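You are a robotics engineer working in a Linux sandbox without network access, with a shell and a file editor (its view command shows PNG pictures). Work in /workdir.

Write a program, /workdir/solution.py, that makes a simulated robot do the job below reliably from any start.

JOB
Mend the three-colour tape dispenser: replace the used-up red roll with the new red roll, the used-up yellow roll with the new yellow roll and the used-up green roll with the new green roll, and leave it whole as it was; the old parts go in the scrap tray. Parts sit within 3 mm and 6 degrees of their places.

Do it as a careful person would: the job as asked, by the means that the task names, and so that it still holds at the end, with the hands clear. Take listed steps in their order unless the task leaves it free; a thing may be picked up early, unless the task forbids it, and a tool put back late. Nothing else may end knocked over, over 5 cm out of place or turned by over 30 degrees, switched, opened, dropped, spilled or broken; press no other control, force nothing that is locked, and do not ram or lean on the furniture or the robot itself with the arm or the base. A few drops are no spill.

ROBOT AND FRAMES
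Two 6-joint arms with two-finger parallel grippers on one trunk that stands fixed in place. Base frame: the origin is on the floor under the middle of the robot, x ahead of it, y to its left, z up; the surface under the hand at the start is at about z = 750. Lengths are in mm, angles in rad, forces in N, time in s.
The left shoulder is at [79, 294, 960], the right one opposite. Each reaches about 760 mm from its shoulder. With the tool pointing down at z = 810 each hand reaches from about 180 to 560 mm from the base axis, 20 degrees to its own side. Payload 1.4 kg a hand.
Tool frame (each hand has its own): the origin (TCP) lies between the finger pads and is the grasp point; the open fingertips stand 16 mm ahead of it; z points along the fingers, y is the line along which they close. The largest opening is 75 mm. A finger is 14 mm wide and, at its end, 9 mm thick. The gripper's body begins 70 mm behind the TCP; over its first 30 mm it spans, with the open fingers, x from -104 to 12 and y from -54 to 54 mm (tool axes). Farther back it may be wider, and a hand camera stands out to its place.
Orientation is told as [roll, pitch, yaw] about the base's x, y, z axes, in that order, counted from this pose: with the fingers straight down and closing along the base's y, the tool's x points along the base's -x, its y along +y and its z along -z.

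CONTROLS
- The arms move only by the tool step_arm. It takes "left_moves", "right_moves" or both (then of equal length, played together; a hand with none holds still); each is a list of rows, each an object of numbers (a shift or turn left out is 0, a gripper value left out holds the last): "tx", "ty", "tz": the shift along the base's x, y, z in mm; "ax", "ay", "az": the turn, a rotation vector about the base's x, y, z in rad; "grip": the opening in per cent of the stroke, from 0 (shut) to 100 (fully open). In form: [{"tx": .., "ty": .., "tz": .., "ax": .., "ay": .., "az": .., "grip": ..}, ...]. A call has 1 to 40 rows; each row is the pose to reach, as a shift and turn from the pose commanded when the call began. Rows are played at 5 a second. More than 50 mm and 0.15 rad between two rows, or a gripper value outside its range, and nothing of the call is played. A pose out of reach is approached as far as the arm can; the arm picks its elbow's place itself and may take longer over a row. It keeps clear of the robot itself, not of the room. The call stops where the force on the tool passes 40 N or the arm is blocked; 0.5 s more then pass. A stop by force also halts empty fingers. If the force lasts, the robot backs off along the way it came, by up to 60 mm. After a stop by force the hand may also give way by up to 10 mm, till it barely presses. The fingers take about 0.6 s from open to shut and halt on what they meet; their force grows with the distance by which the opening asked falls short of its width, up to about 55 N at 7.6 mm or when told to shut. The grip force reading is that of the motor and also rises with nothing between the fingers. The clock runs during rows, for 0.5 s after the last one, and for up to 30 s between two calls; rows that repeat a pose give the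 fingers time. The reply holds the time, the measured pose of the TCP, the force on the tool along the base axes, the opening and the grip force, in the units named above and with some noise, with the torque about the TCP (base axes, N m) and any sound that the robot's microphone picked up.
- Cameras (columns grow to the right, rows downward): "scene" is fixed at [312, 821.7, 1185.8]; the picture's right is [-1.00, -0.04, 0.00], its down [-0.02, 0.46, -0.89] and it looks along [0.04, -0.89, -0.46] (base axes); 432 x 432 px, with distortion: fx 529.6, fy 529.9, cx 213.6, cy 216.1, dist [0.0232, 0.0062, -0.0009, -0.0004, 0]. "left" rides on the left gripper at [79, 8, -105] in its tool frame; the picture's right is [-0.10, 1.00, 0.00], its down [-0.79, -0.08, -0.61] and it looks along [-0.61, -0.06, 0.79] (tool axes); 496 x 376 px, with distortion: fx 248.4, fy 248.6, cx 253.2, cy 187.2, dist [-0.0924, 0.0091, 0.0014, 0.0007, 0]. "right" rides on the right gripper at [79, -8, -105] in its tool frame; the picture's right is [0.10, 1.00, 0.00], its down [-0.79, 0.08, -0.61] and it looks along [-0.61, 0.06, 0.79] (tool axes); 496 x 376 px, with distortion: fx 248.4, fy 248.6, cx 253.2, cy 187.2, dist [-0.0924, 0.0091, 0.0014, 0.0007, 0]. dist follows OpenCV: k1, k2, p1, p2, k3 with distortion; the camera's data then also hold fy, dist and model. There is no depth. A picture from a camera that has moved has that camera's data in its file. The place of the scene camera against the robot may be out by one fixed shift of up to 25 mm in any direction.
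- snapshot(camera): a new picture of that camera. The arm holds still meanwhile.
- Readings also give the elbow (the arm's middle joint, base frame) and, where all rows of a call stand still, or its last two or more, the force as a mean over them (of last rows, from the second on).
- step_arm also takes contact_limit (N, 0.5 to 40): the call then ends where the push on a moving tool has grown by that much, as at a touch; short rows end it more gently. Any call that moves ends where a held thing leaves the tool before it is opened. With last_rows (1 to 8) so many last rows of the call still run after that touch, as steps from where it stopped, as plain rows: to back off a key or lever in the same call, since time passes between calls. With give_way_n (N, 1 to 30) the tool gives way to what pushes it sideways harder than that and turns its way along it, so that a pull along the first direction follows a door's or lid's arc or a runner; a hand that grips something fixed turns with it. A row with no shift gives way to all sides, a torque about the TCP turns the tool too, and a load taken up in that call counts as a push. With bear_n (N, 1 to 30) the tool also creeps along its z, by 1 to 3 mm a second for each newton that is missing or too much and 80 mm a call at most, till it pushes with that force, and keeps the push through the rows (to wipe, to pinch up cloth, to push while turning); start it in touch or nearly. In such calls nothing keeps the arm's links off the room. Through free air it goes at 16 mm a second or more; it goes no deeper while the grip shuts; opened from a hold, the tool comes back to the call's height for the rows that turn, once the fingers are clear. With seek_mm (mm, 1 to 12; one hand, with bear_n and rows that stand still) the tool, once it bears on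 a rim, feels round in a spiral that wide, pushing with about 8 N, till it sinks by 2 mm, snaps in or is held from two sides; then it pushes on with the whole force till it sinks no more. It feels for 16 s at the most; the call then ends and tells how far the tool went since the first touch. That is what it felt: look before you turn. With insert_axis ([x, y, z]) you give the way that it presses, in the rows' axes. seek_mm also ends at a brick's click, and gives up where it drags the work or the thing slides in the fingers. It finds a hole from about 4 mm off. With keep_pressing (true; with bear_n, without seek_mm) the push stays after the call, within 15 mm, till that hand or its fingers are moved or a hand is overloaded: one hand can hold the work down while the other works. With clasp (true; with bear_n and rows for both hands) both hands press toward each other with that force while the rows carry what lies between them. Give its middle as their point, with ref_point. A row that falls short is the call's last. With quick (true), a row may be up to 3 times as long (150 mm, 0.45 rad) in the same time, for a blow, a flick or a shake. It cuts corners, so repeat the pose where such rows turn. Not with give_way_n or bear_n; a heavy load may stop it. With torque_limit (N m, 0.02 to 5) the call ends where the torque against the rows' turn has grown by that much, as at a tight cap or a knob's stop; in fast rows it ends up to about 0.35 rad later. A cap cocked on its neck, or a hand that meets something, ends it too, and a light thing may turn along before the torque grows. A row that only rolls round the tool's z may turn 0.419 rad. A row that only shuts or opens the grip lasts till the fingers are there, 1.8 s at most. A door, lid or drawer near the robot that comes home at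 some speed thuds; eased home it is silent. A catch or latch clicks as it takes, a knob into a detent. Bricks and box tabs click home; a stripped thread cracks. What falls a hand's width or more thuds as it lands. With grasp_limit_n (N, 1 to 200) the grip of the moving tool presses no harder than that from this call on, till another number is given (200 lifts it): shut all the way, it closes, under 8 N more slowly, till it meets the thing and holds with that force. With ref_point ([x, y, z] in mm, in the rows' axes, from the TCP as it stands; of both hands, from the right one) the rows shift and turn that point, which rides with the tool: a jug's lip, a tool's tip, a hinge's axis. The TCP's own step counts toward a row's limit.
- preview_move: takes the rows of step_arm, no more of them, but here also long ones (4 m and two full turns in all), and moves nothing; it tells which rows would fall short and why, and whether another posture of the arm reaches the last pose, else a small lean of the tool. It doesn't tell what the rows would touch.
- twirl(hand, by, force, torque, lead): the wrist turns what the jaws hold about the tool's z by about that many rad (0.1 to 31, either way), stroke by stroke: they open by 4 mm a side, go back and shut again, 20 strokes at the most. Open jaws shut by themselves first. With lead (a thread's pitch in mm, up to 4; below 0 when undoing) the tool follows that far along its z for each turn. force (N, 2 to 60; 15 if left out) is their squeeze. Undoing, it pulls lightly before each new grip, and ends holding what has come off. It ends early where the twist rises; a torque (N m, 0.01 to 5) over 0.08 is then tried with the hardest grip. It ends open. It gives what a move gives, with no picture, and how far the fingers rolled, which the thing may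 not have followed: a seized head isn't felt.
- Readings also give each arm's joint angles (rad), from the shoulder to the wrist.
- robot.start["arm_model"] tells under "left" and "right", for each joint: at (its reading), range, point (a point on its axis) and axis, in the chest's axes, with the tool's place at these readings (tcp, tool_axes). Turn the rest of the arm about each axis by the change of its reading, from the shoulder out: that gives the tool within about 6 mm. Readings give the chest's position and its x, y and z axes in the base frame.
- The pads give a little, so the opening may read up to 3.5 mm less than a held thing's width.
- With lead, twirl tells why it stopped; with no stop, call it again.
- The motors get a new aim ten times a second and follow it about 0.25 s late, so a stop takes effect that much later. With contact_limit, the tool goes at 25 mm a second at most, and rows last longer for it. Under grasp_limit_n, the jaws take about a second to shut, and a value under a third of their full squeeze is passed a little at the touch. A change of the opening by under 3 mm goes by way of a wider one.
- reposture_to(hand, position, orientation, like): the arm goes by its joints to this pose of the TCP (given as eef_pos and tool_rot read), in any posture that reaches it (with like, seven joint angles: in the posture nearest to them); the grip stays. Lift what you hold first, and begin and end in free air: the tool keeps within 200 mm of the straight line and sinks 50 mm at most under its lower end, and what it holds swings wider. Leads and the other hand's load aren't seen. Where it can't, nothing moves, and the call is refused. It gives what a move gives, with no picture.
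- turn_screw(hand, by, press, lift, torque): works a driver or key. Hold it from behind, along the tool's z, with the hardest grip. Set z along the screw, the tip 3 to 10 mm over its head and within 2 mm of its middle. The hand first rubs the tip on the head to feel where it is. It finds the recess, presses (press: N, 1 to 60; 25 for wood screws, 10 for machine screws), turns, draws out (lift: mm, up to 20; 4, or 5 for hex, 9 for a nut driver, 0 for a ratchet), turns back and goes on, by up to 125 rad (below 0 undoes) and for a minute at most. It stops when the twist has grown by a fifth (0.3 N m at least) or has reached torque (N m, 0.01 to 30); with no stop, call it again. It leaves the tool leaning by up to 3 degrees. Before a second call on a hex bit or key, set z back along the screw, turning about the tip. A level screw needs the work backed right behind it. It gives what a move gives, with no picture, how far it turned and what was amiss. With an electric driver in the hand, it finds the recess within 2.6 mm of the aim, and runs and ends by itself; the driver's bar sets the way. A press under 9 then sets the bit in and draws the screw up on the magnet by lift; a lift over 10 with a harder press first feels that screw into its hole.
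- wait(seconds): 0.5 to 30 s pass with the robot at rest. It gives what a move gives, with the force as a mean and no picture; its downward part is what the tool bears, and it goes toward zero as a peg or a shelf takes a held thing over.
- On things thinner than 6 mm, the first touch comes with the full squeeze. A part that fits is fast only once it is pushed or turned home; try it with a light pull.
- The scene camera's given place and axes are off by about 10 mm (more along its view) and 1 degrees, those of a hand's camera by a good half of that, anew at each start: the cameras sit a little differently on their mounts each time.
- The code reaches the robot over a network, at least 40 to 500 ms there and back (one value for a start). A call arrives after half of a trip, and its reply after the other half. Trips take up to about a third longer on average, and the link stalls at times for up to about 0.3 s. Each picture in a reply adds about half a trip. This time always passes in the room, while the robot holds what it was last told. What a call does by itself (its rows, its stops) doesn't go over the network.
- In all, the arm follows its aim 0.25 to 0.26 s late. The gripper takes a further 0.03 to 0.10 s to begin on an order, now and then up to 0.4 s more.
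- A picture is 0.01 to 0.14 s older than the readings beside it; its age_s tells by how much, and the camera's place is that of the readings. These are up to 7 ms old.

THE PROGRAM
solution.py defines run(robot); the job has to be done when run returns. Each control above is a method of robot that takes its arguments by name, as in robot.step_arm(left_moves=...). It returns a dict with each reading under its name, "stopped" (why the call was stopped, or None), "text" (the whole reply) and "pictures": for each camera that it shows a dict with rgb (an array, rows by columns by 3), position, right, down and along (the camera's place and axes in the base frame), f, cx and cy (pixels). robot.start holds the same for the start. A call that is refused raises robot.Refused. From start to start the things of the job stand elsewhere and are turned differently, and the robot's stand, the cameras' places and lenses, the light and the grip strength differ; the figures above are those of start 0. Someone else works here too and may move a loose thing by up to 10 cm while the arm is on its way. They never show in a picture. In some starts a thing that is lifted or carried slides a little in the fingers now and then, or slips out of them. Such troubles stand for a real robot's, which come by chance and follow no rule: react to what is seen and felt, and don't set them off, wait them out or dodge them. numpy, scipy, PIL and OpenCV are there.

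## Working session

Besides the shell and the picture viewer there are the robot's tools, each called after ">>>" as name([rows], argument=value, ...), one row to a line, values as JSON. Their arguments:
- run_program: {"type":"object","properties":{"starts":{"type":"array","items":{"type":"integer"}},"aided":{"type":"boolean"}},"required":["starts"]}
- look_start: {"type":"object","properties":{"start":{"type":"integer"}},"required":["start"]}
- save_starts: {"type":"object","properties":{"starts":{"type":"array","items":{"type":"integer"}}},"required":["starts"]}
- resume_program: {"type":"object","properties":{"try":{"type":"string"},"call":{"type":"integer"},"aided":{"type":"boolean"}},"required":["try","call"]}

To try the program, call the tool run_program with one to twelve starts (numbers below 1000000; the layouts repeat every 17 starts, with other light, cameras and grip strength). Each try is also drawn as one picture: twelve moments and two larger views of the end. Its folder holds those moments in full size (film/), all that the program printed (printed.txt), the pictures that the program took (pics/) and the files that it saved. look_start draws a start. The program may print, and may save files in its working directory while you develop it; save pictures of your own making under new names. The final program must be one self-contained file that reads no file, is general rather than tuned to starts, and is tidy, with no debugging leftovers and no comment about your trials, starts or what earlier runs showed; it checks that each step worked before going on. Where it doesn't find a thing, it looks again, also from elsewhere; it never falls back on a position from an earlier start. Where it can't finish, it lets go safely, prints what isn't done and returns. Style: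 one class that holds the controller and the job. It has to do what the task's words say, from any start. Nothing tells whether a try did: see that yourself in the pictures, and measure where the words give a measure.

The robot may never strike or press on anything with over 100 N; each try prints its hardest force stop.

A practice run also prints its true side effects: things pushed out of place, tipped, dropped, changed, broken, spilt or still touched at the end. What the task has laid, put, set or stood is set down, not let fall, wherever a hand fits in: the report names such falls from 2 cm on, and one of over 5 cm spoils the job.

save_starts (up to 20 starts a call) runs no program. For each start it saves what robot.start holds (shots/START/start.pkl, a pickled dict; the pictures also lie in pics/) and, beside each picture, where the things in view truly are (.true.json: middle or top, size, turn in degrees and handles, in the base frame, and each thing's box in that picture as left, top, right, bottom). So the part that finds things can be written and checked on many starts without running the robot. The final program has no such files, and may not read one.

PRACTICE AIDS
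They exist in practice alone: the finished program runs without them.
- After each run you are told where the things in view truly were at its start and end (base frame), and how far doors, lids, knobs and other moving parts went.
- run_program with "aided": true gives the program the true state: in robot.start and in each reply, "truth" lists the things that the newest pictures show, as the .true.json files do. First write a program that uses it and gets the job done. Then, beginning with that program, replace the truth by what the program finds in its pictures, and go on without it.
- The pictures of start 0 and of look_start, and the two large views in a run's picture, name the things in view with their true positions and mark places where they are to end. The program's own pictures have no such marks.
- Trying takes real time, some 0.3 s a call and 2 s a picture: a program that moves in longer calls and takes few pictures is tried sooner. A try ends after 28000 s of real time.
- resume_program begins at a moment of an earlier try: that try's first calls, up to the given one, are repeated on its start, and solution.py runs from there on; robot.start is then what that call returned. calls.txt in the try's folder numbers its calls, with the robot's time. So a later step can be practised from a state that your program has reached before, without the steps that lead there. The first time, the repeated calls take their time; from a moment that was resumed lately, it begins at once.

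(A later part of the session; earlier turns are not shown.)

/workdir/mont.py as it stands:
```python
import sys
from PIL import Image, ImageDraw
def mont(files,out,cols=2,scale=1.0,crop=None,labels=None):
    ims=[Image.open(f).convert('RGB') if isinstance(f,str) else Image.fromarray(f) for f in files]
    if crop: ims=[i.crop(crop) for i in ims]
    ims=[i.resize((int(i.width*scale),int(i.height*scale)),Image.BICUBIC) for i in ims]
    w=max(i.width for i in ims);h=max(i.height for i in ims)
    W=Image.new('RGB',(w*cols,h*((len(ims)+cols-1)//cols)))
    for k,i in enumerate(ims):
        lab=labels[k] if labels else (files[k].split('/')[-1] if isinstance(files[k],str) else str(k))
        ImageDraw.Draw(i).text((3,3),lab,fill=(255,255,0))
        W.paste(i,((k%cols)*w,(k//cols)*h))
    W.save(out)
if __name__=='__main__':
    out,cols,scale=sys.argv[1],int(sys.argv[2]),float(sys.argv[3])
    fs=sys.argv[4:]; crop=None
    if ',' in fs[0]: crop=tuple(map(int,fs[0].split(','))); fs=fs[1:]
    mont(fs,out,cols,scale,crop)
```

>>> run_program(starts=[1,10,2,5,6,7], aided=true)

```text
start 1: the program ran to its end; ended at 628 s after 379 calls; force stops 0; side effects: none; picture: runs/024_start1/film.png
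truly, at the start (base frame, mm): three-colour tape dispenser middle [326.0, -95.0, 778.0], turned -81.0 degrees; ribbed spindle middle [341.0, -38.0, 795.0], turned -86.0 degrees; ribbed spindle middle [349.0, -92.0, 795.0], turned -86.0 degrees; ribbed spindle middle [357.0, -145.0, 795.0], turned -86.0 degrees; red roll middle [493.0, -200.0, 759.0], turned 99.0 degrees; yellow roll middle [347.0, -333.0, 763.0], turned -116.0 degrees; green roll middle [370.0, -428.0, 759.0], turned -16.0 degrees; used-up red roll middle [341.0, -38.0, 795.0], turned 99.0 degrees; used-up yellow roll middle [349.0, -92.0, 795.0], turned 99.0 degrees; used-up green roll middle [357.0, -145.0, 795.0], turned 99.0 degrees; scrap top [422.0, 154.0, 754.0], turned -120.0 degrees; supply tray middle [349.0, -346.0, 756.0], turned -90.0 degrees; scrap tray middle [422.0, 154.0, 762.0], turned -120.0 degrees; clear tape roll middle [551.0, -272.0, 756.0], turned -90.0 degrees; empty tape core middle [572.0, -117.0, 787.0], turned 100.0 degrees; tape dispenser middle [562.0, -113.0, 776.0], turned -90.0 degrees
truly, at the end (base frame, mm): three-colour tape dispenser middle [327.0, -95.0, 778.0], turned -81.0 degrees; ribbed spindle middle [350.0, -91.0, 795.0], turned -171.0 degrees; ribbed spindle middle [358.0, -144.0, 795.0], turned -171.0 degrees; red roll middle [341.0, -37.0, 795.0], turned 9.0 degrees; yellow roll middle [350.0, -91.0, 795.0], turned -171.0 degrees; green roll middle [358.0, -144.0, 795.0], turned -171.0 degrees; used-up red roll middle [469.0, 122.0, 771.0], turned 60.0 degrees; used-up yellow roll middle [379.0, 186.0, 771.0], turned -120.0 degrees; used-up green roll middle [421.0, 150.0, 771.0], turned 60.0 degrees; supply tray middle [348.0, -345.0, 756.0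], turned -90.0 degrees; scrap tray middle [422.0, 154.0, 762.0], turned -120.0 degrees; tape end middle [527.0, -271.0, 756.0], slid to 0.0 (shut 0.0, open 90.0); clear tape roll middle [551.0, -272.0, 756.0], turned -90.0 degrees; front right aerial middle [620.0, 253.0, 820.0], turned to -16.2 degrees (shut 0.0, open -75.0); network plug middle [626.0, 329.0, 779.0], turned -99.0 degrees; router power plug middle [648.0, 423.0, 777.0], turned -99.0 degrees
truly, parts that move: front right aerial turns from 0 (shut) to -75 (open) degrees: -16.2 at the start, -16.2 to -16.2 on the way, -16.2 at the end; tape end slides from 0 (shut) to 90 (open) mm: 0 at the start, 0 to 0 on the way, 0 at the end; right aerial turns from 0 (shut) to -75 (open) degrees: -5.1 at the start, -5.1 to -5.1 on the way, -5.1 at the end; pairing button slides from 0 (shut) to 2 (open) mm: -0 at the start, -0 to -0 on the way, -0 at the end

start 10: the program ran to its end; ended at 355 s after 226 calls; force stops 0; side effects: tp roll0 is still touched; picture: runs/024_start10/film.png
truly, at the start (base frame, mm): three-colour tape dispenser middle [360.0, -169.0, 778.0], turned -98.0 degrees; ribbed spindle middle [390.0, -119.0, 795.0], turned -103.0 degrees; ribbed spindle middle [382.0, -173.0, 795.0], turned -103.0 degrees; ribbed spindle middle [374.0, -226.0, 795.0], turned -103.0 degrees; red roll middle [222.0, -45.0, 759.0], turned -178.0 degrees; yellow roll middle [189.0, -434.0, 759.0], turned 168.0 degrees; green roll middle [439.0, -454.0, 759.0], turned 72.0 degrees; used-up red roll middle [390.0, -119.0, 795.0], turned 82.0 degrees; used-up yellow roll middle [382.0, -173.0, 795.0], turned 82.0 degrees; used-up green roll middle [374.0, -226.0, 795.0],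 turned 82.0 degrees; scrap top [245.0, 114.0, 754.0], turned -112.0 degrees; supply tray middle [295.0, -340.0, 756.0], turned -90.0 degrees; scrap tray middle [245.0, 114.0, 762.0], turned -112.0 degrees; clear tape roll middle [501.0, -272.0, 756.0], turned -90.0 degrees; tape spindle middle [522.0, -113.0, 787.0], turned 90.0 degrees; empty tape core middle [522.0, -117.0, 787.0], turned 100.0 degrees
truly, at the end (base frame, mm): three-colour tape dispenser middle [360.0, -169.0, 778.0], turned -98.0 degrees; ribbed spindle middle [388.0, -119.0, 883.0], turned -10.0 degrees; ribbed spindle middle [382.0, -173.0, 795.0], turned -9.0 degrees; ribbed spindle middle [375.0, -226.0, 795.0], turned -9.0 degrees; red roll middle [388.0, -120.0, 884.0], turned -9.0 degrees; yellow roll middle [189.0, -434.0, 759.0], turned 168.0 degrees; green roll middle [439.0, -454.0, 759.0], turned 72.0 degrees; used-up red roll middle [291.0, 67.0, 771.0], turned -158.0 degrees; used-up yellow roll middle [382.0, -173.0, 795.0], turned -6.0 degrees; used-up green roll middle [375.0, -226.0, 795.0], turned -4.0 degrees; scrap top [248.0, 113.0, 754.0], turned -112.0 degrees; empty tape core middle [522.0, -117.0, 787.0], turned 100.0 degrees; tape spindle middle [522.0, -113.0, 787.0], turned 90.0 degrees; tape dispenser middle [512.0, -113.0, 776.0], turned -90.0 degrees; tape end middle [477.0, -271.0, 756.0], slid to 0.0 (shut 0.0, open 90.0); clear tape roll middle [501.0, -272.0, 756.0], turned -90.0 degrees
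truly, parts that move: tape end slides from 0 (shut) to 90 (open) mm: 0 at the start, 0 to 0 on the way, 0 at the end; front right aerial turns from 0 (shut) to -75 (open) degrees: -16.2 at the start, -16.2 to -16.2 on the way, -16.2 at the end; right aerial turns from 0 (shut) to -75 (open) degrees: -5.1 at the start, -5.1 to -5.1 on the way, -5.1 at the end; pairing button slides from 0 (shut) to 2 (open) mm: -0 at the start, -0 to -0 on the way, -0 at the end
the new red roll does not go into its bay
the new red roll does not go into its bay
the new red roll does not go into its bay
there is no free place for the new red roll
there is no free place for the new red roll
there is no free place for the new red roll
there is no free place for the new red roll
there is no free place for the new red roll

start 2: the program ran to its end; ended at 831 s after 449 calls; force stops 0; side effects: none; picture: runs/024_start2/film.png
truly, at the start (base frame, mm): three-colour tape dispenser middle [349.0, 109.0, 778.0], turned -35.0 degrees; ribbed spindle middle [318.0, 159.0, 795.0], turned -40.0 degrees; ribbed spindle middle [362.0, 128.0, 795.0], turned -40.0 degrees; ribbed spindle middle [406.0, 96.0, 795.0], turned -40.0 degrees; red roll middle [395.0, -140.0, 763.0], turned -90.0 degrees; yellow roll middle [318.0, -145.0, 763.0], turned 103.0 degrees; green roll middle [354.0, -259.0, 759.0], turned 147.0 degrees; used-up red roll middle [318.0, 159.0, 795.0], turned 146.0 degrees; used-up yellow roll middle [362.0, 128.0, 795.0], turned 146.0 degrees; used-up green roll middle [406.0, 96.0, 795.0], turned 146.0 degrees; scrap top [486.0, 330.0, 754.0], turned -102.0 degrees; scrap tray middle [486.0, 330.0, 762.0], turned -102.0 degrees; supply tray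 middle [395.0, -140.0, 756.0], turned -90.0 degrees; tape spindle middle [622.0, 87.0, 787.0], turned 90.0 degrees; empty tape core middle [622.0, 83.0, 787.0], turned 100.0 degrees; tape dispenser middle [612.0, 87.0, 776.0], turned -90.0 degrees
truly, at the end (base frame, mm): three-colour tape dispenser middle [349.0, 109.0, 778.0], turned -35.0 degrees; ribbed spindle middle [318.0, 159.0, 795.0], turned -125.0 degrees; ribbed spindle middle [362.0, 128.0, 795.0], turned 54.0 degrees; ribbed spindle middle [406.0, 97.0, 795.0], turned -125.0 degrees; red roll middle [318.0, 159.0, 795.0], turned -125.0 degrees; yellow roll middle [362.0, 128.0, 795.0], turned 54.0 degrees; green roll middle [406.0, 97.0, 795.0], turned 55.0 degrees; used-up red roll middle [538.0, 315.0, 771.0], turned 78.0 degrees; used-up yellow roll middle [437.0, 345.0, 771.0], turned -102.0 degrees; used-up green roll middle [491.0, 359.0, 771.0], turned -57.0 degrees; scrap top [486.0, 330.0, 754.0], turned -102.0 degrees; scrap tray middle [486.0, 330.0, 762.0], turned -102.0 degrees; stapler arm middle [331.0, -651.0, 791.0], turned to -0.0 degrees (shut 0.0, open 9.0); stapler middle [330.0, -650.0, 766.0], turned -20.0 degrees; supply tray middle [395.0, -141.0, 756.0], turned -90.0 degrees; highlighter middle [490.0, -650.0, 759.0], turned -10.0 degrees
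truly, parts that move: front right aerial turns from 0 (shut) to -75 (open) degrees: -16.2 at the start, -16.2 to -16.2 on the way, -16.2 at the end; tape end slides from 0 (shut) to 90 (open) mm: 0 at the start, 0 to 0 on the way, 0 at the end; stapler arm turns from 0 (shut) to 9 (open) degrees: -0 at the start, -0 to -0 on the way, -0 at the end; right aerial turns from 0 (shut) to -75 (open) degrees: -5.1 at the start, -5.1 to -5.1 on the way, -5.1 at the end
the new green roll does not go into its bay
the new green roll does not go into its bay
the new green roll does not go into its bay

start 5: the program ran to its end; ended at 548 s after 338 calls; force stops 0; side effects: none; picture: runs/024_start5/film.png
truly, at the start (base frame, mm): three-colour tape dispenser middle [371.0, 147.0, 778.0], turned -145.0 degrees; ribbed spindle middle [429.0, 159.0, 795.0], turned -150.0 degrees; ribbed spindle middle [384.0, 128.0, 795.0], turned -150.0 degrees; ribbed spindle middle [340.0, 98.0, 795.0], turned -150.0 degrees; red roll middle [308.0, -262.0, 759.0], turned 74.0 degrees; yellow roll middle [492.0, -243.0, 759.0], turned -88.0 degrees; green roll middle [360.0, -116.0, 763.0], turned -103.0 degrees; used-up red roll middle [429.0, 159.0, 795.0], turned 35.0 degrees; used-up yellow roll middle [384.0, 128.0, 795.0], turned 35.0 degrees; used-up green roll middle [340.0, 98.0, 795.0], turned 35.0 degrees; scrap top [356.0, 364.0, 754.0], turned -102.0 degrees; scrap tray middle [356.0, 364.0, 762.0], turned -102.0 degrees; supply tray middle [407.0, -135.0, 756.0], turned -88.0 degrees; tape spindle middle [622.0, 87.0, 787.0], turned 90.0 degrees; clear tape roll middle [601.0, -72.0, 756.0], turned -90.0 degrees; empty tape core middle [622.0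, 83.0, 787.0], turned 100.0 degrees
truly, at the end (base frame, mm): three-colour tape dispenser middle [371.0, 147.0, 778.0], turned -145.0 degrees; ribbed spindle middle [410.0, -323.0, 764.0], turned -88.0 degrees; ribbed spindle middle [384.0, 129.0, 795.0], turned -55.0 degrees; ribbed spindle middle [340.0, 98.0, 795.0], turned -55.0 degrees; red roll middle [308.0, -262.0, 759.0], turned 74.0 degrees; yellow roll middle [384.0, 129.0, 795.0], turned -55.0 degrees; green roll middle [340.0, 98.0, 795.0], turned -55.0 degrees; used-up red roll middle [351.0, 364.0, 771.0], turned -102.0 degrees; used-up yellow roll middle [307.0, 400.0, 771.0], turned -146.0 degrees; used-up green roll middle [402.0, 358.0, 771.0], turned -101.0 degrees; scrap top [351.0, 363.0, 754.0], turned -101.0 degrees; supply tray middle [407.0, -135.0, 756.0], turned -88.0 degrees; scrap tray middle [351.0, 363.0, 762.0], turned -101.0 degrees; stapler arm middle [331.0, -651.0, 791.0], turned to -0.0 degrees (shut 0.0, open 9.0); clear tape roll middle [601.0, -72.0, 756.0], turned -90.0 degrees; stapler middle [330.0, -650.0, 766.0], turned -20.0 degrees
truly, parts that move: front right aerial turns from 0 (shut) to -75 (open) degrees: -16.2 at the start, -16.2 to -16.2 on the way, -16.2 at the end; stapler arm turns from 0 (shut) to 9 (open) degrees: -0 at the start, -0 to -0 on the way, -0 at the end; tape end slides from 0 (shut) to 90 (open) mm: 0 at the start, 0 to 0 on the way, 0 at the end
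no free place in the scrap tray is in reach
no free place in the scrap tray is in reach
no free place in the scrap tray is in reach
no free place in the scrap tray is in reach
no free place in the scrap tray is in reach
no free place in the scrap tray is in reach
the right arm stopped: stopped in row 1 (right hand): the held thing left the tool; the commanded pose is now the measured one
the spindle of the red roll is out of the right hand's reach

start 6: the program ran to its end; ended at 1101 s after 606 calls; force stops 0; side effects: none; picture: runs/024_start6/film.png
truly, at the start (base frame, mm): three-colour tape dispenser middle [322.0, -61.0, 778.0], turned -74.0 degrees; ribbed spindle middle [329.0, -2.0, 795.0], turned -78.0 degrees; ribbed spindle middle [344.0, -54.0, 795.0], turned -78.0 degrees; ribbed spindle middle [359.0, -106.0, 795.0], turned -78.0 degrees; red roll middle [186.0, -455.0, 759.0], turned 172.0 degrees; yellow roll middle [328.0, -231.0, 759.0], turned -40.0 degrees; green roll middle [429.0, -230.0, 759.0], turned 2.0 degrees; used-up red roll middle [329.0, -2.0, 795.0], turned 107.0 degrees; used-up yellow roll middle [344.0, -54.0, 795.0], turned 107.0 degrees; used-up green roll middle [359.0, -106.0, 795.0], turned 107.0 degrees; scrap top [355.0, 173.0, 754.0], turned -81.0 degrees; supply tray middle [295.0, -340.0, 756.0], turned -90.0 degrees; scrap tray middle [355.0, 173.0, 762.0], turned -81.0 degrees; clear tape roll middle [501.0, -272.0, 756.0], turned -90.0 degrees; empty tape core middle [522.0, -117.0, 787.0], turned 100.0 degrees; tape dispenser middle [512.0, -113.0, 776.0], turned -90.0 degrees
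truly, at the end (base frame, mm): three-colour tape dispenser middle [322.0, -61.0, 778.0], turned -74.0 degrees; ribbed spindle middle [208.0, -182.0, 764.0], turned -103.0 degrees; ribbed spindle middle [344.0, -54.0, 795.0], turned -164.0 degrees; ribbed spindle middle [359.0, -107.0, 795.0], turned 16.0 degrees; red roll middle [319.0, -4.0, 791.0], turned -164.0 degrees; yellow roll middle [344.0, -54.0, 795.0], turned -164.0 degrees; green roll middle [359.0, -107.0, 795.0], turned -164.0 degrees; used-up red roll middle [409.0, 178.0, 771.0], turned 100.0 degrees; used-up yellow roll middle [325.0, 169.0, 771.0], turned 54.0 degrees; used-up green roll middle [377.0, 208.0, 771.0], turned -125.0 degrees; scrap top [355.0, 173.0, 754.0], turned -81.0 degrees; scrap tray middle [355.0, 173.0, 762.0], turned -81.0 degrees; tape dispenser middle [512.0, -113.0, 776.0], turned -91.0 degrees; tape spindle middle [522.0, -114.0, 787.0], turned 179.0 degrees; empty tape core middle [522.0, -118.0, 787.0], turned 179.0 degrees; supply tray middle [295.0, -340.0, 756.0], turned -90.0 degrees
truly, parts that move: front right aerial turns from 0 (shut) to -75 (open) degrees: -16.2 at the start, -16.2 to -16.2 on the way, -16.2 at the end; tape end slides from 0 (shut) to 90 (open) mm: 0 at the start, 0 to 0 on the way, 0 at the end; right aerial turns from 0 (shut) to -75 (open) degrees: -5.1 at the start, -5.1 to -5.1 on the way, -5.1 at the end; stapler arm turns from 0 (shut) to 9 (open) degrees: -0 at the start, -0 to -0 on the way, -0 at the end; pairing button slides from 0 (shut) to 2 (open) mm: -0 at the start, -0 to -0 on the way, -0 at the end
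the spindle of the red roll does not go into the new roll
the new red roll is not where it was
the new red roll is not where it was
the left hand does not see the new red roll
the new red roll does not sit in its bay
the new red roll does not sit in its bay
the new red roll does not sit in its bay
the new red roll does not sit in its bay

start 7: the program ran to its end; ended at 619 s after 372 calls; force stops 0; side effects: none; picture: runs/024_start7/film.png
truly, at the start (base frame, mm): three-colour tape dispenser middle [435.0, 107.0, 778.0], turned -131.0 degrees; ribbed spindle middle [488.0, 133.0, 795.0], turned -135.0 degrees; ribbed spindle middle [453.0, 92.0, 795.0], turned -135.0 degrees; ribbed spindle middle [417.0, 51.0, 795.0], turned -135.0 degrees; red roll middle [486.0, -102.0, 763.0], turned -160.0 degrees; yellow roll middle [393.0, -76.0, 763.0], turned 178.0 degrees; green roll middle [313.0, -188.0, 759.0], turned 158.0 degrees; used-up red roll middle [488.0, 133.0, 795.0], turned 50.0 degrees; used-up yellow roll middle [453.0, 92.0, 795.0], turned 50.0 degrees; used-up green roll middle [417.0, 51.0, 795.0], turned 50.0 degrees; scrap top [497.0, 326.0, 754.0], turned -79.0 degrees; supply tray middle [445.0, -90.0, 756.0], turned -90.0 degrees; scrap tray middle [497.0, 326.0, 762.0], turned -79.0 degrees; clear tape roll middle [651.0, -22.0, 756.0], turned -90.0 degrees
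truly, at the end (base frame, mm): three-colour tape dispenser middle [435.0, 107.0, 778.0], turned -131.0 degrees; ribbed spindle middle [488.0, 134.0, 795.0], turned -41.0 degrees; ribbed spindle middle [453.0, 92.0, 795.0], turned -41.0 degrees; ribbed spindle middle [418.0, 52.0, 795.0], turned -41.0 degrees; red roll middle [488.0, 134.0, 795.0], turned -41.0 degrees; yellow roll middle [453.0, 92.0, 795.0], turned -41.0 degrees; green roll middle [418.0, 52.0, 795.0], turned 140.0 degrees; used-up red roll middle [548.0, 342.0, 771.0], turned -79.0 degrees; used-up yellow roll middle [446.0, 322.0, 771.0], turned -79.0 degrees; used-up green roll middle [498.0, 332.0, 771.0], turned -79.0 degrees; scrap top [497.0, 326.0, 754.0], turned -79.0 degrees; stapler arm middle [381.0, -601.0, 791.0], turned to -0.0 degrees (shut 0.0, open 9.0); scrap tray middle [497.0, 326.0, 762.0], turned -79.0 degrees; stapler middle [380.0, -600.0, 766.0], turned -20.0 degrees; highlighter middle [540.0, -600.0, 759.0], turned -10.0 degrees; supply tray middle [445.0, -90.0, 756.0], turned -90.0 degrees
truly, parts that move: stapler arm turns from 0 (shut) to 9 (open) degrees: -0 at the start, -0 to -0 on the way, -0 at the end; tape end slides from 0 (shut) to 90 (open) mm: 0 at the start, 0 to 0 on the way, 0 at the end; front right aerial turns from 0 (shut) to -75 (open) degrees: -16.2 at the start, -16.2 to -16.2 on the way, -16.2 at the end
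```

```bash
cd /workdir; ./S 24:1 40;./S 24:7 40; ./S 24:10 40; ./S 24:2 50
```

```text
024_start1 ['[379 t628] DONE', '[379 t628] cpu 108.734232161'] collar +++ inspect ['0.96 1.2mm 2.2deg', '0.96 0.9mm 1.7deg', '0.97 1.0mm 2.0deg']
   pick right new red roll   |[77 t156] settle right 0 calls err [1.6 1. 7. ] 0.5deg True
   meet right                |[97 t184] measure v97 0.00/0 [329.4 27.8 899.9] ax[-41 -24 88] off [ 0.2 -1.1 0.5] 0.1deg
   scrap yellow              |[172 t308] measure v172 0.00/0 [462.5 136.8 770. ] ax[-88 47 3] off [ 0. -0. 0.] 0.0deg
   meet right                |[212 t365] measure v212 0.00/0 [328.6 26.2 899.8] ax[-41 -26 88] off [ 0. 0. -0.] 0.0deg
   seat yellow               |[247 t419] approach left to 21 err [ 0.5 -3.2 -3.8] q3 1.28
   inspect new yellow roll   |[257 t433] settle left 0 calls err [ 4.4 -0.9 5.4] 0.7deg True
   inspect new green roll    |[379 t628] settle left 0 calls err [ 3.7 -0.7 6.5] 0.4deg True
024_start7 ['[372 t618] DONE', '[372 t618] cpu 116.13691855'] collar +-++ inspect ['0.96 1.6mm 1.8deg', '0.95 0.9mm 2.3deg', '0.93 1.1mm 2.8deg']
   survey                    |[6 t16] settle right 0 calls err [-3.1 0.7 -8.3] 1.2deg True
   pick right new red roll   |[82 t168] settle right 0 calls err [1.5 1.7 7. ] 0.8deg True
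   meet right                |[91 t185] settle right 0 calls err [ 3.9 -0.1 6.7] 1.3deg True
   seat red                  |[121 t234] settle left 0 calls err [ 0.1 -6.2 7.8] 1.2deg True
   scrap yellow              |[176 t317] measure v176 0.00/0 [549.6 334.9 770.8] ax[98 18 -3] off [0. 0. 0.] 0.0deg
   meet right                |[330 t559] measure v330 0.00/0 [330.3 102.8 900.6] ax[-24 -42 88] off [ 0. 0. -0.] 0.0deg
   seat green                |[351 t589] settle right 0 calls err [0.1 3.4 6.8] 0.3deg True
024_start10 ['[226 t355] UNFINISHED', '[226 t355] cpu 78.76189601600001'] collar + inspect []
   pick left used-up red roll|[23 t66] settle left 0 calls err [-5.7 1.9 4.4] 0.5deg True
   scrap red                 |[54 t119] measure v54 0.98/49 [252.6 105.2 742.5] ax[-92 40 1] off [ -3.1 12.9 -15.5] 2.3deg
   thread red                |[64 t137] held spindle of the red roll 0.68/30 [-1.5 -0.4 29.7] ax[ 8 4 -100] was [-0.5 -0. 23.2] ax[ 0 0 -100] w 28.6
   set_aside right           |[85 t162] == set_aside right
   pick right new red roll   |[94 t177] settle right 0 calls err [1.4 2.1 7.6] 0.9deg True
   meet right                |[120 t210] held new red roll 0.69/105 [-1.8 0. 3.6] ax[ 97 -1 -26] was [-3.2 -0. 9. ] ax[ 96 0 -28] w 52.9
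   seat red                  |[152 t262] approach left to 0 err [-1. -3.5 9.7] q3 0.85
   seat red                  |[154 t265] settle left 2 calls err [-0.5 -4.1 7.9] 0.8deg False
   seat red                  |[156 t267] settle left 2 calls err [-0.4 -2.4 4.3] 0.6deg False
   seat red                  |[158 t270] settle left 2 calls err [-0.4 -7.1 4.2] 1.6deg False
   seat red                  |[158 t270] RECOVER the new red roll does not go into its bay
   seat red                  |[165 t277] held new red roll 0.42/65 [-2.3 -0.4 2.9] ax[ 88 0 -47] was [-2.6 -0. 4.9] ax[ 96 0 -28] w 51.9
   seat red                  |[167 t282] approach left to 38 err [ 0. -1.5 7.1] q3 1.49
   seat red                  |[168 t282] held new red roll 0.47/72 [-4. -0.1 4.6] ax[ 71 1 -70] was [-3.2 0. 3.4] ax[ 68 0 -73] w 51.9
   seat red                  |[177 t292] approach left to 0 err [ 0. -3.4 9.6] q3 1.54
   seat red                  |[179 t294] settle left 2 calls err [ 0.1 -5. 6.3] 1.4deg False
   seat red                  |[181 t296] settle left 2 calls err [-0.6 -3.4 3.5] 0.6deg False
   seat red                  |[183 t299] settle left 2 calls err [-0.6 -7.4 3.4] 1.2deg False
   seat red                  |[183 t299] RECOVER the new red roll does not go into its bay
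   seat red                  |[190 t306] held new red roll 0.45/70 [-3. 0.1 2.4] ax[ 72 0 -70] was [-3.2 0. 3.4] ax[ 68 0 -73] w 51.9
   seat red                  |[202 t319] approach left to 0 err [ 0.9 -2. 8.3] q3 1.45
   seat red                  |[204 t321] settle left 2 calls err [-0.4 -5.8 3.6] 1.4deg False
   seat red                  |[206 t323] settle left 2 calls err [-0.2 -3.5 2.3] 0.8deg False
   seat red                  |[208 t325] settle left 2 calls err [ 0. -7.3 2. ] 1.0deg False
   seat red                  |[208 t325] RECOVER the new red roll does not go into its bay
   set_aside left            |[213 t332] == set_aside left
   set_aside left            |[213 t332] == set_aside left
   set_aside left            |[213 t332] == set_aside left
   set_aside left            |[213 t332] RECOVER there is no free place for the new red roll
   set_aside left            |[217 t341] == set_aside left
   set_aside left            |[217 t341] RECOVER there is no free place for the new red roll
   set_aside left            |[220 t346] == set_aside left
   set_aside left            |[220 t346] RECOVER there is no free place for the new red roll
   set_aside left            |[223 t350] == set_aside left
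   set_aside left            |[223 t350] RECOVER there is no free place for the new red roll
   set_aside left            |[226 t355] == set_aside left
   set_aside left            |[226 t355] RECOVER there is no free place for the new red roll
   set_aside left            |[226 t355] ABORT too many recoveries
024_start2 ['[449 t831] DONE', '[449 t831] cpu 119.292404188'] collar +++ inspect ['0.97 0.6mm 2.1deg', '0.96 0.9mm 2.4deg', '0.95 0.8mm 1.9deg']
   meet right                |[92 t203] measure v92 0.00/0 [330.2 26. 900.2] ax[-41 -25 88] off [ 0. 0. -0.] 0.0deg
   scrap yellow              |[166 t350] measure v166 0.00/0 [546.9 317. 771.5] ax[-98 21 3] off [ 0. -0. 0.] 0.0deg
   meet right                |[315 t621] measure v315 0.00/0 [329.6 -55. 895.6] ax[-41 -25 87] off [ 0. 0. -0.] 0.0deg
   seat green                |[351 t682] settle left 2 calls err [-0.4 -0.4 4. ] 0.2deg False
   seat green                |[353 t684] settle left 2 calls err [-1.7 1.6 3.6] 0.8deg False
   seat green                |[355 t687] settle left 2 calls err [ 1.7 -2.4 3. ] 0.5deg False
   seat green                |[355 t687] RECOVER the new green roll does not go into its bay
   seat green                |[376 t715] settle left 2 calls err [-0.2 -0.3 3.7] 0.0deg False
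   seat green                |[378 t718] settle left 2 calls err [-2.1 0.7 3.3] 0.5deg False
   seat green                |[380 t720] settle left 2 calls err [ 2.1 -1.6 2.8] 0.8deg False
   seat green                |[380 t720] RECOVER the new green roll does not go into its bay
   seat green                |[401 t748] settle left 2 calls err [-0.1 -0.4 3.6] 0.1deg False
   seat green                |[403 t751] settle left 2 calls err [-1.7 1.2 3.5] 0.6deg False
   seat green                |[405 t754] settle left 2 calls err [ 1.8 -2.5 3. ] 0.5deg False
   seat green                |[405 t754] RECOVER the new green roll does not go into its bay
   set_aside left            |[410 t762] == set_aside left
```

```bash
cd /workdir && ./S 24:5 40; ./S 24:6 70
```

```text
024_start5 ['[338 t548] UNFINISHED', '[338 t548] cpu 125.62302927200001'] collar +++ inspect ['0.97 0.6mm 2.1deg', '0.95 1.0mm 1.6deg']
   scrap red                 |[48 t97] RECOVER no free place in the scrap tray is in reach
   scrap red                 |[50 t102] RECOVER no free place in the scrap tray is in reach
   scrap red                 |[52 t105] RECOVER no free place in the scrap tray is in reach
   scrap red                 |[54 t108] RECOVER no free place in the scrap tray is in reach
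   scrap red                 |[56 t111] RECOVER no free place in the scrap tray is in reach
   scrap red                 |[58 t114] RECOVER no free place in the scrap tray is in reach
   set_aside left            |[60 t118] == set_aside left
   set_aside right           |[70 t137] == set_aside right
   put_down right            |[76 t145] approach right to 1 err [12. -0.5 7.6] q3 2.32
   put_down right            |[78 t148] settle right 2 calls err [14.6 -1.7 4.4] 3.1deg False
   thread yellow             |[122 t223] measure v122 0.93/183 [ 493.7 -254.7 755.6] ax[ 0 1 100] off [-8.3 16.1 -5.8] 0.5deg
   meet right                |[146 t255] settle right 0 calls err [ 5.8 -1.2 6.1] 1.2deg True
   meet right                |[147 t255] held new yellow roll 0.51/79 [ 3.5 -0.2 20. ] ax[-24 1 -97] was [-1.4 0. 8.6] ax[-26 0 -97] w 52.6
   scrap green               |[223 t375] measure v223 0.00/0 [321.9 390.3 771.2] ax[ 55 -83 -3] off [-0. 0. -0.] 0.0deg
   pick left used-up red roll|[315 t515] settle left 0 calls err [1.7 0.8 7.4] 0.6deg True
   pick left used-up red roll|[316 t515] measure v316 0.61/46 [421.5 347.9 767.7] ax[ 98 -20 8] off [ 0.4 1.1 -0.4] 3.7deg
   pick right spindle of the |[326 t531] measure v326 0.65/42 [ 399. -341.1 757.5] ax[ 0 0 100] off [15. -1.1 -2. ] 0.2deg
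   pick right spindle of the |[331 t539] !! step_arm stopped in row 1 (right hand): the held thing left the tool; the commanded pose is now the measured one ['stopped in row 1 (rig
   pick right spindle of the |[331 t539] RECOVER the right arm stopped: stopped in row 1 (right hand): the held thing left the tool; the commanded pose is now the measured one
   pick right spindle of the |[338 t548] measure v338 0.50/31 [ 398.5 -335.3 759.9] ax[ 0 -1 100] off [-0.4 5.8 2.5] 0.4deg
   pick right spindle of the |[338 t548] spot v338 spindle of the red roll FOUND [ 390.3 -335.7 765.2] ax[100 6 5] sp 15.0 0.92/69 paint 0.95
   pick right spindle of the |[338 t548] RECOVER the spindle of the red roll is out of the right hand's reach
   pick right spindle of the |[338 t548] ABORT too many recoveries
024_start6 ['[606 t1101] UNFINISHED', '[606 t1101] cpu 191.62243481800002'] collar ++++ inspect ['0.85 1.1mm 1.8deg', '0.91 1.7mm 1.7deg', '0.99 5.1mm 2.2deg', '0.92 6.9mm 2.0deg', '0.90 13.1mm 3.0deg', '0.93 11.1mm 2.1deg']
   thread red                |[74 t163] approach right to 1 err [-0.4 0.5 6.9] q3 2.43
   thread red                |[76 t165] settle right 2 calls err [ 4.7 -2.4 -4.6] 1.1deg False
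   thread red                |[76 t165] RECOVER the spindle of the red roll does not go into the new roll
   thread red                |[82 t174] held spindle of the red roll 0.59/33 [ 6.6 -0.4 25.1] ax[-12 -5 -99] was [-1.4 0.7 31.7] ax[ -1 0 -100] w 28.4
   thread red                |[82 t174] measure v82 0.89/63 [ 176.5 -457.2 759.5] ax[ 0 0 100] off [-14.7 4.9 -0.9] 0.2deg
   thread red                |[85 t179] held spindle of the red roll 0.00/0 [ 6.4 -0.1 25.3] ax[-34 0 -94] was [ 6.4 -0.1 25.3] ax[-34 0 -94] w 28.4
   thread red                |[85 t179] measure v85 0.00/0 [ 176.5 -457.2 759.5] ax[ 0 0 100] off [ 0. -0. 0.] 0.0deg
   thread red                |[85 t179] spot v85 new red roll none None
   thread red                |[85 t179] RECOVER the new red roll is not where it was
   search new red roll       |[89 t186] == search new red roll
   search new red roll       |[91 t189] spot v91 new red roll none None
   search new red roll       |[93 t192] spot v93 new red roll FOUND [ 177.1 -454.7 759.4] ax[ 0 -1 100] sp None 0.87/118 paint 0.97
   meet left                 |[117 t243] measure v117 0.46/17 [400.5 38.2 905.9] ax[-24 -91 35] off [0.8 1.6 0.5] 0.0deg
   meet left                 |[141 t282] approach right to 1 err [-0.6 -0.3 5.9] q3 2.27
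   pick right new red roll   |[148 t290] measure v148 0.51/63 [ 173.9 -456.5 760.7] ax[ 0 0 100] off [-1.4 -0.5 -0.7] 0.3deg
   pick right new red roll   |[148 t290] spot v148 new red roll none [ 174. -456.5 760.5] ax[ 0 -1 100] sp 15.0 0.50/61 paint 0.74
   pick right new red roll   |[148 t290] RECOVER the new red roll is not where it was
   search new red roll       |[153 t301] == search new red roll
   search new red roll       |[155 t303] spot v155 new red roll FOUND [ 167.2 -453.3 773.5] ax[ 39 -17 91] sp 15.0 0.79/59 paint 0.86
   pick right new red roll   |[157 t310] measure v157 0.63/89 [ 175.7 -456.6 758.1] ax[ 44 -16 88] off [ 8.5 -3.3 -15.4] 3.5deg
   pick right new red roll   |[161 t317] approach right to 0 err [0.4 0.2 5.1] q3 2.06
   pick right new red roll   |[164 t321] settle right 3 calls err [ 1.3 -0.4 3.4] 0.5deg False
   pick right new red roll   |[168 t326] held new red roll 0.35/52 [ 1.6 1.2 12.5] ax[ -1 8 -100] was [-1.6 -0. 14.4] ax[ 0 0 -100] w 53.7
   meet right                |[169 t332] !! step_arm None ['right hand out of reach, approached as far as the arm can: row 9 (row 9: joint 4 at its end (1 is at the shoulder); shor
   meet right                |[170 t337] !! step_arm None ['heard: thud, thud']
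   meet right                |[176 t358] held new red roll 0.35/55 [ 0.1 0.1 12.8] ax[ -3 1 -100] was [-1.6 -0. 14.4] ax[ 0 0 -100] w 53.6
   meet right                |[178 t365] measure v178 0.22/14 [393.3 29.9 904.6] ax[-69 -22 69] off [-2.7 2.6 5.3] 0.4deg
   meet right                |[178 t365] RECOVER the left hand does not see the new red roll
   set_aside right           |[182 t374] == set_aside right
   put_down right            |[187 t387] !! step_arm stopped in row 11 (right hand): the arm was blocked (hand on something outside); the commanded pose is now the measured one []
   set_aside right           |[187 t387] == set_aside right
   meet right                |[270 t550] measure v270 0.00/0 [331.6 107.1 901.3] ax[-23 -41 88] off [ 1.7 -0.1 0.2] 0.0deg
   meet right                |[384 t751] measure v384 0.00/0 [333. 107.1 901.8] ax[-24 -41 88] off [ 0. 0. -0.] 0.0deg
   seat green                |[408 t800] settle left 0 calls err [-0.9 -2. 8.3] 1.5deg True
   seat green                |[415 t809] approach left to 24 err [ 1.2 -1.3 6.4] q3 1.16
   pick left new red roll    |[436 t842] settle left 3 calls err [-1.1 0.7 -3.1] 0.2deg False
   meet left                 |[441 t851] held new red roll 0.50/81 [-1. -0.1 5.8] ax[-92 1 39] was [-1.4 -0.2 6.1] ax[-92 0 38] w 51.9
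   meet left                 |[490 t941] held new red roll 0.52/75 [-3.2 -0.1 7.5] ax[ 96 -1 -28] was [-3.2 -0.1 7.7] ax[ 96 0 -28] w 51.3
   seat red                  |[493 t955] settle left 0 calls err [-1. -4.1 10.3] 1.4deg True
   inspect new red roll      |[509 t974] RECOVER the new red roll does not sit in its bay
   inspect new red roll      |[541 t1015] RECOVER the new red roll does not sit in its bay
   inspect new red roll      |[575 t1061] RECOVER the new red roll does not sit in its bay
   inspect new red roll      |[606 t1101] RECOVER the new red roll does not sit in its bay
   inspect new red roll      |[606 t1101] ABORT too many recoveries
```

```bash
cd /workdir && ./L 24:10 | sed -n '/== thread red/,/RECOVER/p' | cut -c1-200
```

```text
[61 t128] == thread red
[64 t137]   held spindle of the red roll 0.68/30 [-1.5 -0.4 29.7] ax[   8    4 -100] was [-0.5 -0.  23.2] ax[   0    0 -100] w 28.6
[64 t137]   measure v64 0.92/130 [224.5 -47.3 760.2] ax[  0  -1 100] off [-0.1  0.9  2.4] 0.3deg
[66 t141]   approach right to 29 err [1.5 0.7 1.4] q3 1.87
[67 t141]   held spindle of the red roll 0.68/30 [-1.9  0.7 30.2] ax[   6   -5 -100] was [-1.5 -0.4 29.7] ax[   8    0 -100] w 28.6
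[67 t141]   measure v67 0.81/108 [224.8 -48.5 760.2] ax[  0  -1 100] off [ 0.3 -1.1  0. ] 0.6deg
[74 t148]   approach right to 1 err [-0.5  0.3 -0.8] q3 1.94
[76 t150] == seat red
[76 t150] == pick right new red roll
[78 t153]   measure v78 0.63/97 [222.1 -49.5 761.6] ax[  0   1 100] off [-2.7 -1.1  1.4] 0.5deg
[82 t158]   approach right to 0 err [-0.7 -0.8 -0.5] q3 1.79
[83 t160]   shut right for 54.0 w 51.8 True other moved 
[85 t162]   held new red roll 0.76/114 [-0.8  0.1 10.3] ax[ 15  -2 -99] was [-1.   0.   9.6] ax[ 16   0 -99] w 51.8
[85 t162] == hand_over right
[85 t162]   meeting None
[85 t162] == set_aside right
[87 t166]   held new red roll 0.86/130 [-1.2  0.1 13.3] ax[ 12   0 -99] was [-0.8  0.1 10.3] ax[ 15   0 -99] w 51.7
[87 t166] == put_down right
[91 t172]   approach right to 1 err [ 1.   0.9 -0.6] q3 0.95
[93 t174] == pick right new red roll
[95 t177]   measure v95 0.94/150 [384.9  -8.4 759.6] ax[  0   0 100] off [ 0.9 -0.4  0.1] 0.2deg
[99 t183]   approach right to 0 err [0.8 0.6 1.4] q3 1.60
[102 t185]   settle right 3 calls err [-1.1 -1.3 -2. ] 0.2deg True
[103 t187]   shut right for 54.0 w 51.8 True other moved 
[105 t188]   held new red roll 0.81/98 [-2.2  0.   9.5] ax[-23   0 -97] was [-2.   0.  10.6] ax[-26   0 -97] w 51.8
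[105 t188] == hand_over right
[105 t188]   meeting ('[400. 110. 905.] ax[-35 -35  87]', 'room 5.2 body 7.3 grip', '[-2.9  0.   9.8] ax[ 96   0 -28]', 'q', array([0.9, 0.5, 1.5, 0.4, 1.8, 0.9]), array(
[105 t188] == meet right
[107 t194]   held new red roll 0.82/98 [-1.9 -0.1  9.5] ax[-24   0 -97] was [-2.2  0.   9.5] ax[-23   0 -97] w 51.8
[109 t198]   measure v109 0.87/46 [395.2 107.1 895.5] ax[-34 -34  88] off [ -3.3  -1.6 -10.9] 0.4deg
[111 t201]   approach left to 26 err [-0.9 -0.4 -0.2] q3 1.91
[112 t201]   measure v112 0.92/11 [396.3 107.  895.8] ax[-34 -34  88] off [ 1.1 -0.1  0.3] 0.1deg
[116 t205]   approach left to 0 err [-0.6 -0.9  0.1] q3 1.96
[117 t207]   shut left for 54.0 w 52.9 True other moved [-0.4  0.1  0. ]
[120 t210]   held new red roll 0.69/105 [-1.8  0.   3.6] ax[ 97  -1 -26] was [-3.2 -0.   9. ] ax[ 96   0 -28] w 52.9
[120 t210] == push_home new red roll
[120 t210]   meeting ('[400.  30. 905.] ax[-35 -35  87]', 'room 9.9 body 19.3 grip', '[ 5.4  0.  33.7] ax[-29   0 -96]', 'q', array([0.3, 0.5, 1.8, 0.5, 0.7, 1.5]), array
[120 t210] == meet left
[123 t219]   held new red roll 0.69/105 [-1.6  0.1  3.4] ax[ 97  -1 -26] was [-1.8  0.   3.6] ax[ 97   0 -26] w 52.9
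[125 t227]   measure v125 0.92/133 [401.2  28.2 910.2] ax[-34 -37  86] off [3.4 0.2 3.6] 1.1deg
[127 t230]   approach right to 26 err [ 1.2 -0.2  2. ] q3 1.83
[128 t230]   measure v128 0.95/134 [400.7  28.9 910.8] ax[-35 -36  86] off [-0.5  0.7  0.6] 0.4deg
[132 t234]   approach right to 0 err [-0.1 -1.7  2. ] q3 1.83
[133 t235]   settle right 1 calls err [ 0.  -0.5  1.3] 0.1deg True
[134 t236] !! step_arm None ['heard: snap']
[136 t238]   held new red roll 0.68/104 [-2.   0.1  4. ] ax[ 96  -2 -27] was [-1.6  0.1  3.4] ax[ 97   0 -26] w 52.9
[136 t238] == seat red
[140 t251]   held new red roll 0.72/106 [-2.7  0.1  5. ] ax[ 96  -1 -28] was [-2.   0.1  4. ] ax[ 96   0 -27] w 52.9
[142 t253]   approach left to 38 err [ 1.2 -1.7  1.5] q3 0.75
[143 t253]   held new red roll 0.76/112 [-2.6 -0.   4.9] ax[ 96  -1 -28] was [-2.7  0.1  5. ] ax[ 96   0 -28] w 52.9
[146 t256]   approach left to 24 err [ 0.8  0.5 -0.7] q3 0.72
[148 t258]   approach left to 21 err [ 0.4 -0.7  3.4] q3 0.79
[152 t262] !! step_arm None ['heard: pop']
[152 t262]   approach left to 0 err [-1.  -3.5  9.7] q3 0.85
[154 t265]   settle left 2 calls err [-0.5 -4.1  7.9] 0.8deg False
[156 t267]   settle left 2 calls err [-0.4 -2.4  4.3] 0.6deg False
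[158 t270]   settle left 2 calls err [-0.4 -7.1  4.2] 1.6deg False
[158 t270] RECOVER the new red roll does not go into its bay
```

```bash
cd /workdir && ./C 24:10 140 168 "red roll" ribbed yellow | cut -c1-330; python3 mont.py /tmp/a.png 2 0.8 runs/024_start10/dbg/{140,143,165,168}_l.jpg
```

```text
140 snapshot [('ribbed spindle', [387.0, -118.0, 854.0], 92), ('ribbed spindle', [382.0, -173.0, 795.0], 90), ('ribbed spindle', [374.0, -226.0, 795.0], 90), ('red roll', [387.0, -118.0, 854.0], 88), ('yellow roll', [189.0, -434.0, 759.0], 0), ('used-up red roll', [291.0, 67.0, 771.0], 90), ('used-up yellow roll', [382.0, -173.0
141 t252 l1 [  3.1  -2.3 -12.3] gNone | L [ 388.6 -117.1  837.3] F[ 4 -6 -1] w52.9 R [ 306.6 -395.7  992.1] F[ 0  0 -1] w10.8 
142 t253 l1 [ 3.9  1.1 -0.1] gNone | L [ 393.8 -117.8  840.5] F[ 6 -6  0] w52.9 R [ 306.5 -396.1  992.1] F[ 0  1 -1] w10.8 
143 snapshot [('ribbed spindle', [392.0, -122.0, 834.0], 88), ('ribbed spindle', [382.0, -173.0, 795.0], 90), ('ribbed spindle', [374.0, -226.0, 795.0], 90), ('red roll', [392.0, -122.0, 834.0], 92), ('yellow roll', [189.0, -434.0, 759.0], 0), ('used-up red roll', [291.0, 67.0, 771.0], 90), ('used-up yellow roll', [382.0, -173.0
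144 t254 l1 [-2.3  1.3 -5.4] gNone | L [ 394.8 -116.4  843.6] F[ 2 -2  0] w52.9 R [ 306.6 -396.   992.2] F[-1  1  0] w10.8 
145 t255 l2 [ -1.8   0.5 -12.8] gNone | L [ 391.6 -115.9  829.8] F[-4  6 -1] w52.9 R [ 306.6 -396.1  992.2] F[0 0 0] w10.8 
146 t256 l1 [ 1.4 -0.1 -4. ] gNone | L [ 393.8 -115.4  825.2] F[2 0 0] w52.9 R [ 306.6 -396.   992.2] F[-1  0  0] w10.8 
147 t257 l1 [ 0.   4.8 -0.4] gNone | L [ 392.  -113.6  819.4] F[ 4 -5 -2] w52.9 R [ 306.6 -396.   992.2] F[-1  1  0] w10.8 
148 t258 l1 [1.8 3.  0.1] gNone | L [ 394.2 -111.3  826.2] F[ 4 -4  1] w52.9 R [ 306.6 -396.1  992.3] F[ 0 -1 -1] w10.8 
149 t259 l2 [-0.7 -1.3 -7.4] gNone | L [ 393.7 -112.1  823.8] F[-1  1  0] w52.9 R [ 306.7 -396.1  992.3] F[0 0 0] w10.8 
150 t260 l2 [ -0.1  -0.5 -10. ] gNone | L [ 393.5 -114.2  820.1] F[-2  0  2] w53.1 R [ 306.7 -396.1  992.3] F[0 0 0] w10.8 
151 t261 l3 [  0.1   1.6 -12.3] gNone | L [ 393.6 -114.   815. ] F[-4  3  7] w51.8 R [ 306.7 -396.1  992.3] F[ 0  1 -1] w10.8 
152 t262 l4 [ -0.    1.4 -13.3] gNone | L [ 392.7 -116.1  811.4] F[-5  3  8] w51.8 R [ 306.7 -396.1  992.4] F[1 0 0] w10.8 
153 t264 l4 [ 0.8  3.  -9.7] gNone | L [ 392.9 -116.4  810.8] F[-4  2  9] w51.8 R [ 306.7 -396.1  992.4] F[0 0 1] w10.8 
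154 t265 l4 [ 0.6  3.3 -9.1] gNone | L [ 393.1 -117.2  809.6] F[-2 -1 12] w51.8 R [ 306.7 -396.1  992.4] F[ 0  0 -1] w10.8 
155 t266 l3 [ 0.   1.6 -7.8] gNone | L [ 393.  -117.6  808.5] F[-4  0 12] w51.8 R [ 306.9 -396.1  992.5] F[0 0 0] w10.8 
156 t267 l3 [ 0.1  2.  -6.7] gNone | L [ 392.8 -118.   806.1] F[-7  4 15] w51.9 R [ 306.9 -396.1  992.5] F[0 0 0] w10.8 
157 t268 l3 [ 1.1  7.3 -4.4] gNone | L [ 393.3 -117.9  806.1] F[-4  0 17] w51.9 R [ 306.9 -396.1  992.5] F[ 0  0 -1] w10.8 
158 t270 l3 [ 0.6  7.2 -4.4] gNone | L [ 393.7 -117.8  805.8] F[-3 -3 19] w51.9 R [ 306.9 -396.1  992.5] F[ 1  0 -1] w10.8 
159 t271 l3 [0. 0. 0.] gNone | L [ 393.5 -117.8  805.5] F[-6  2 17] w51.9 R [ 306.9 -396.1  992.6] F[0 0 0] w10.8 
160 t272 r3 [0. 0. 0.] gNone | L [ 393.5 -117.8  805.5] F[-6  2 17] w51.9 R [ 306.9 -396.1  992.6] F[0 0 0] w10.8 
161 t273 r1 [0. 0. 0.] g30 | L [ 393.5 -117.8  805.4] F[-5  2 18] w51.9 R [ 307.1 -395.8  992.6] F[0 1 0] w22.4 
162 t274 l5 [ -3.3 -33.6  68.4] gNone | L [ 391.6 -119.4  810.6] F[ 2 -2 -1] w51.9 R [ 307.1 -395.9  992.6] F[0 1 0] w22.4 
163 t276 l6 [-0.2  0.3 50. ] gNone | L [ 394.9 -116.9  854.5] F[-4  7 -1] w51.9 R [ 307.1 -395.8  992.7] F[-1  1  0] w22.4 
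164 t277 l1 [-1.7  3.6  2.3] gNone | L [ 394.2 -111.5  853.6] F[ 6 -7  0] w51.9 R [ 307.2 -395.8  992.7] F[0 0 0] w22.4 
165 snapshot [('ribbed spindle', [391.0, -116.0, 849.0], 121), ('ribbed spindle', [382.0, -173.0, 795.0], 90), ('ribbed spindle', [375.0, -226.0, 795.0], 90), ('red roll', [391.0, -118.0, 849.0], 59), ('yellow roll', [189.0, -434.0, 759.0], 0), ('used-up red roll', [291.0, 67.0, 771.0], 90), ('used-up yellow roll', [382.0, -173.
166 t282 l6 [ -0.3  -5.2 -12.3] gNone | L [ 392.7 -115.8  841.1] F[ 2 -2 -1] w51.9 R [ 307.2 -395.8  992.8] F[-1  1  0] w22.4 
167 t282 l1 [ 1.6 -0.6 -7.6] gNone | L [ 394.4 -118.   840.6] F[0 0 0] w51.9 R [ 307.2 -395.8  992.8] F[ 0  0 -1] w22.4 
168 snapshot [('ribbed spindle', [391.0, -121.0, 841.0], 90), ('ribbed spindle', [382.0, -173.0, 795.0], 90), ('ribbed spindle', [375.0, -226.0, 795.0], 90), ('red roll', [391.0, -122.0, 842.0], 90), ('yellow roll', [189.0, -434.0, 759.0], 0), ('used-up red roll', [291.0, 67.0, 771.0], 90), ('used-up yellow roll', [382.0, -173.0
```

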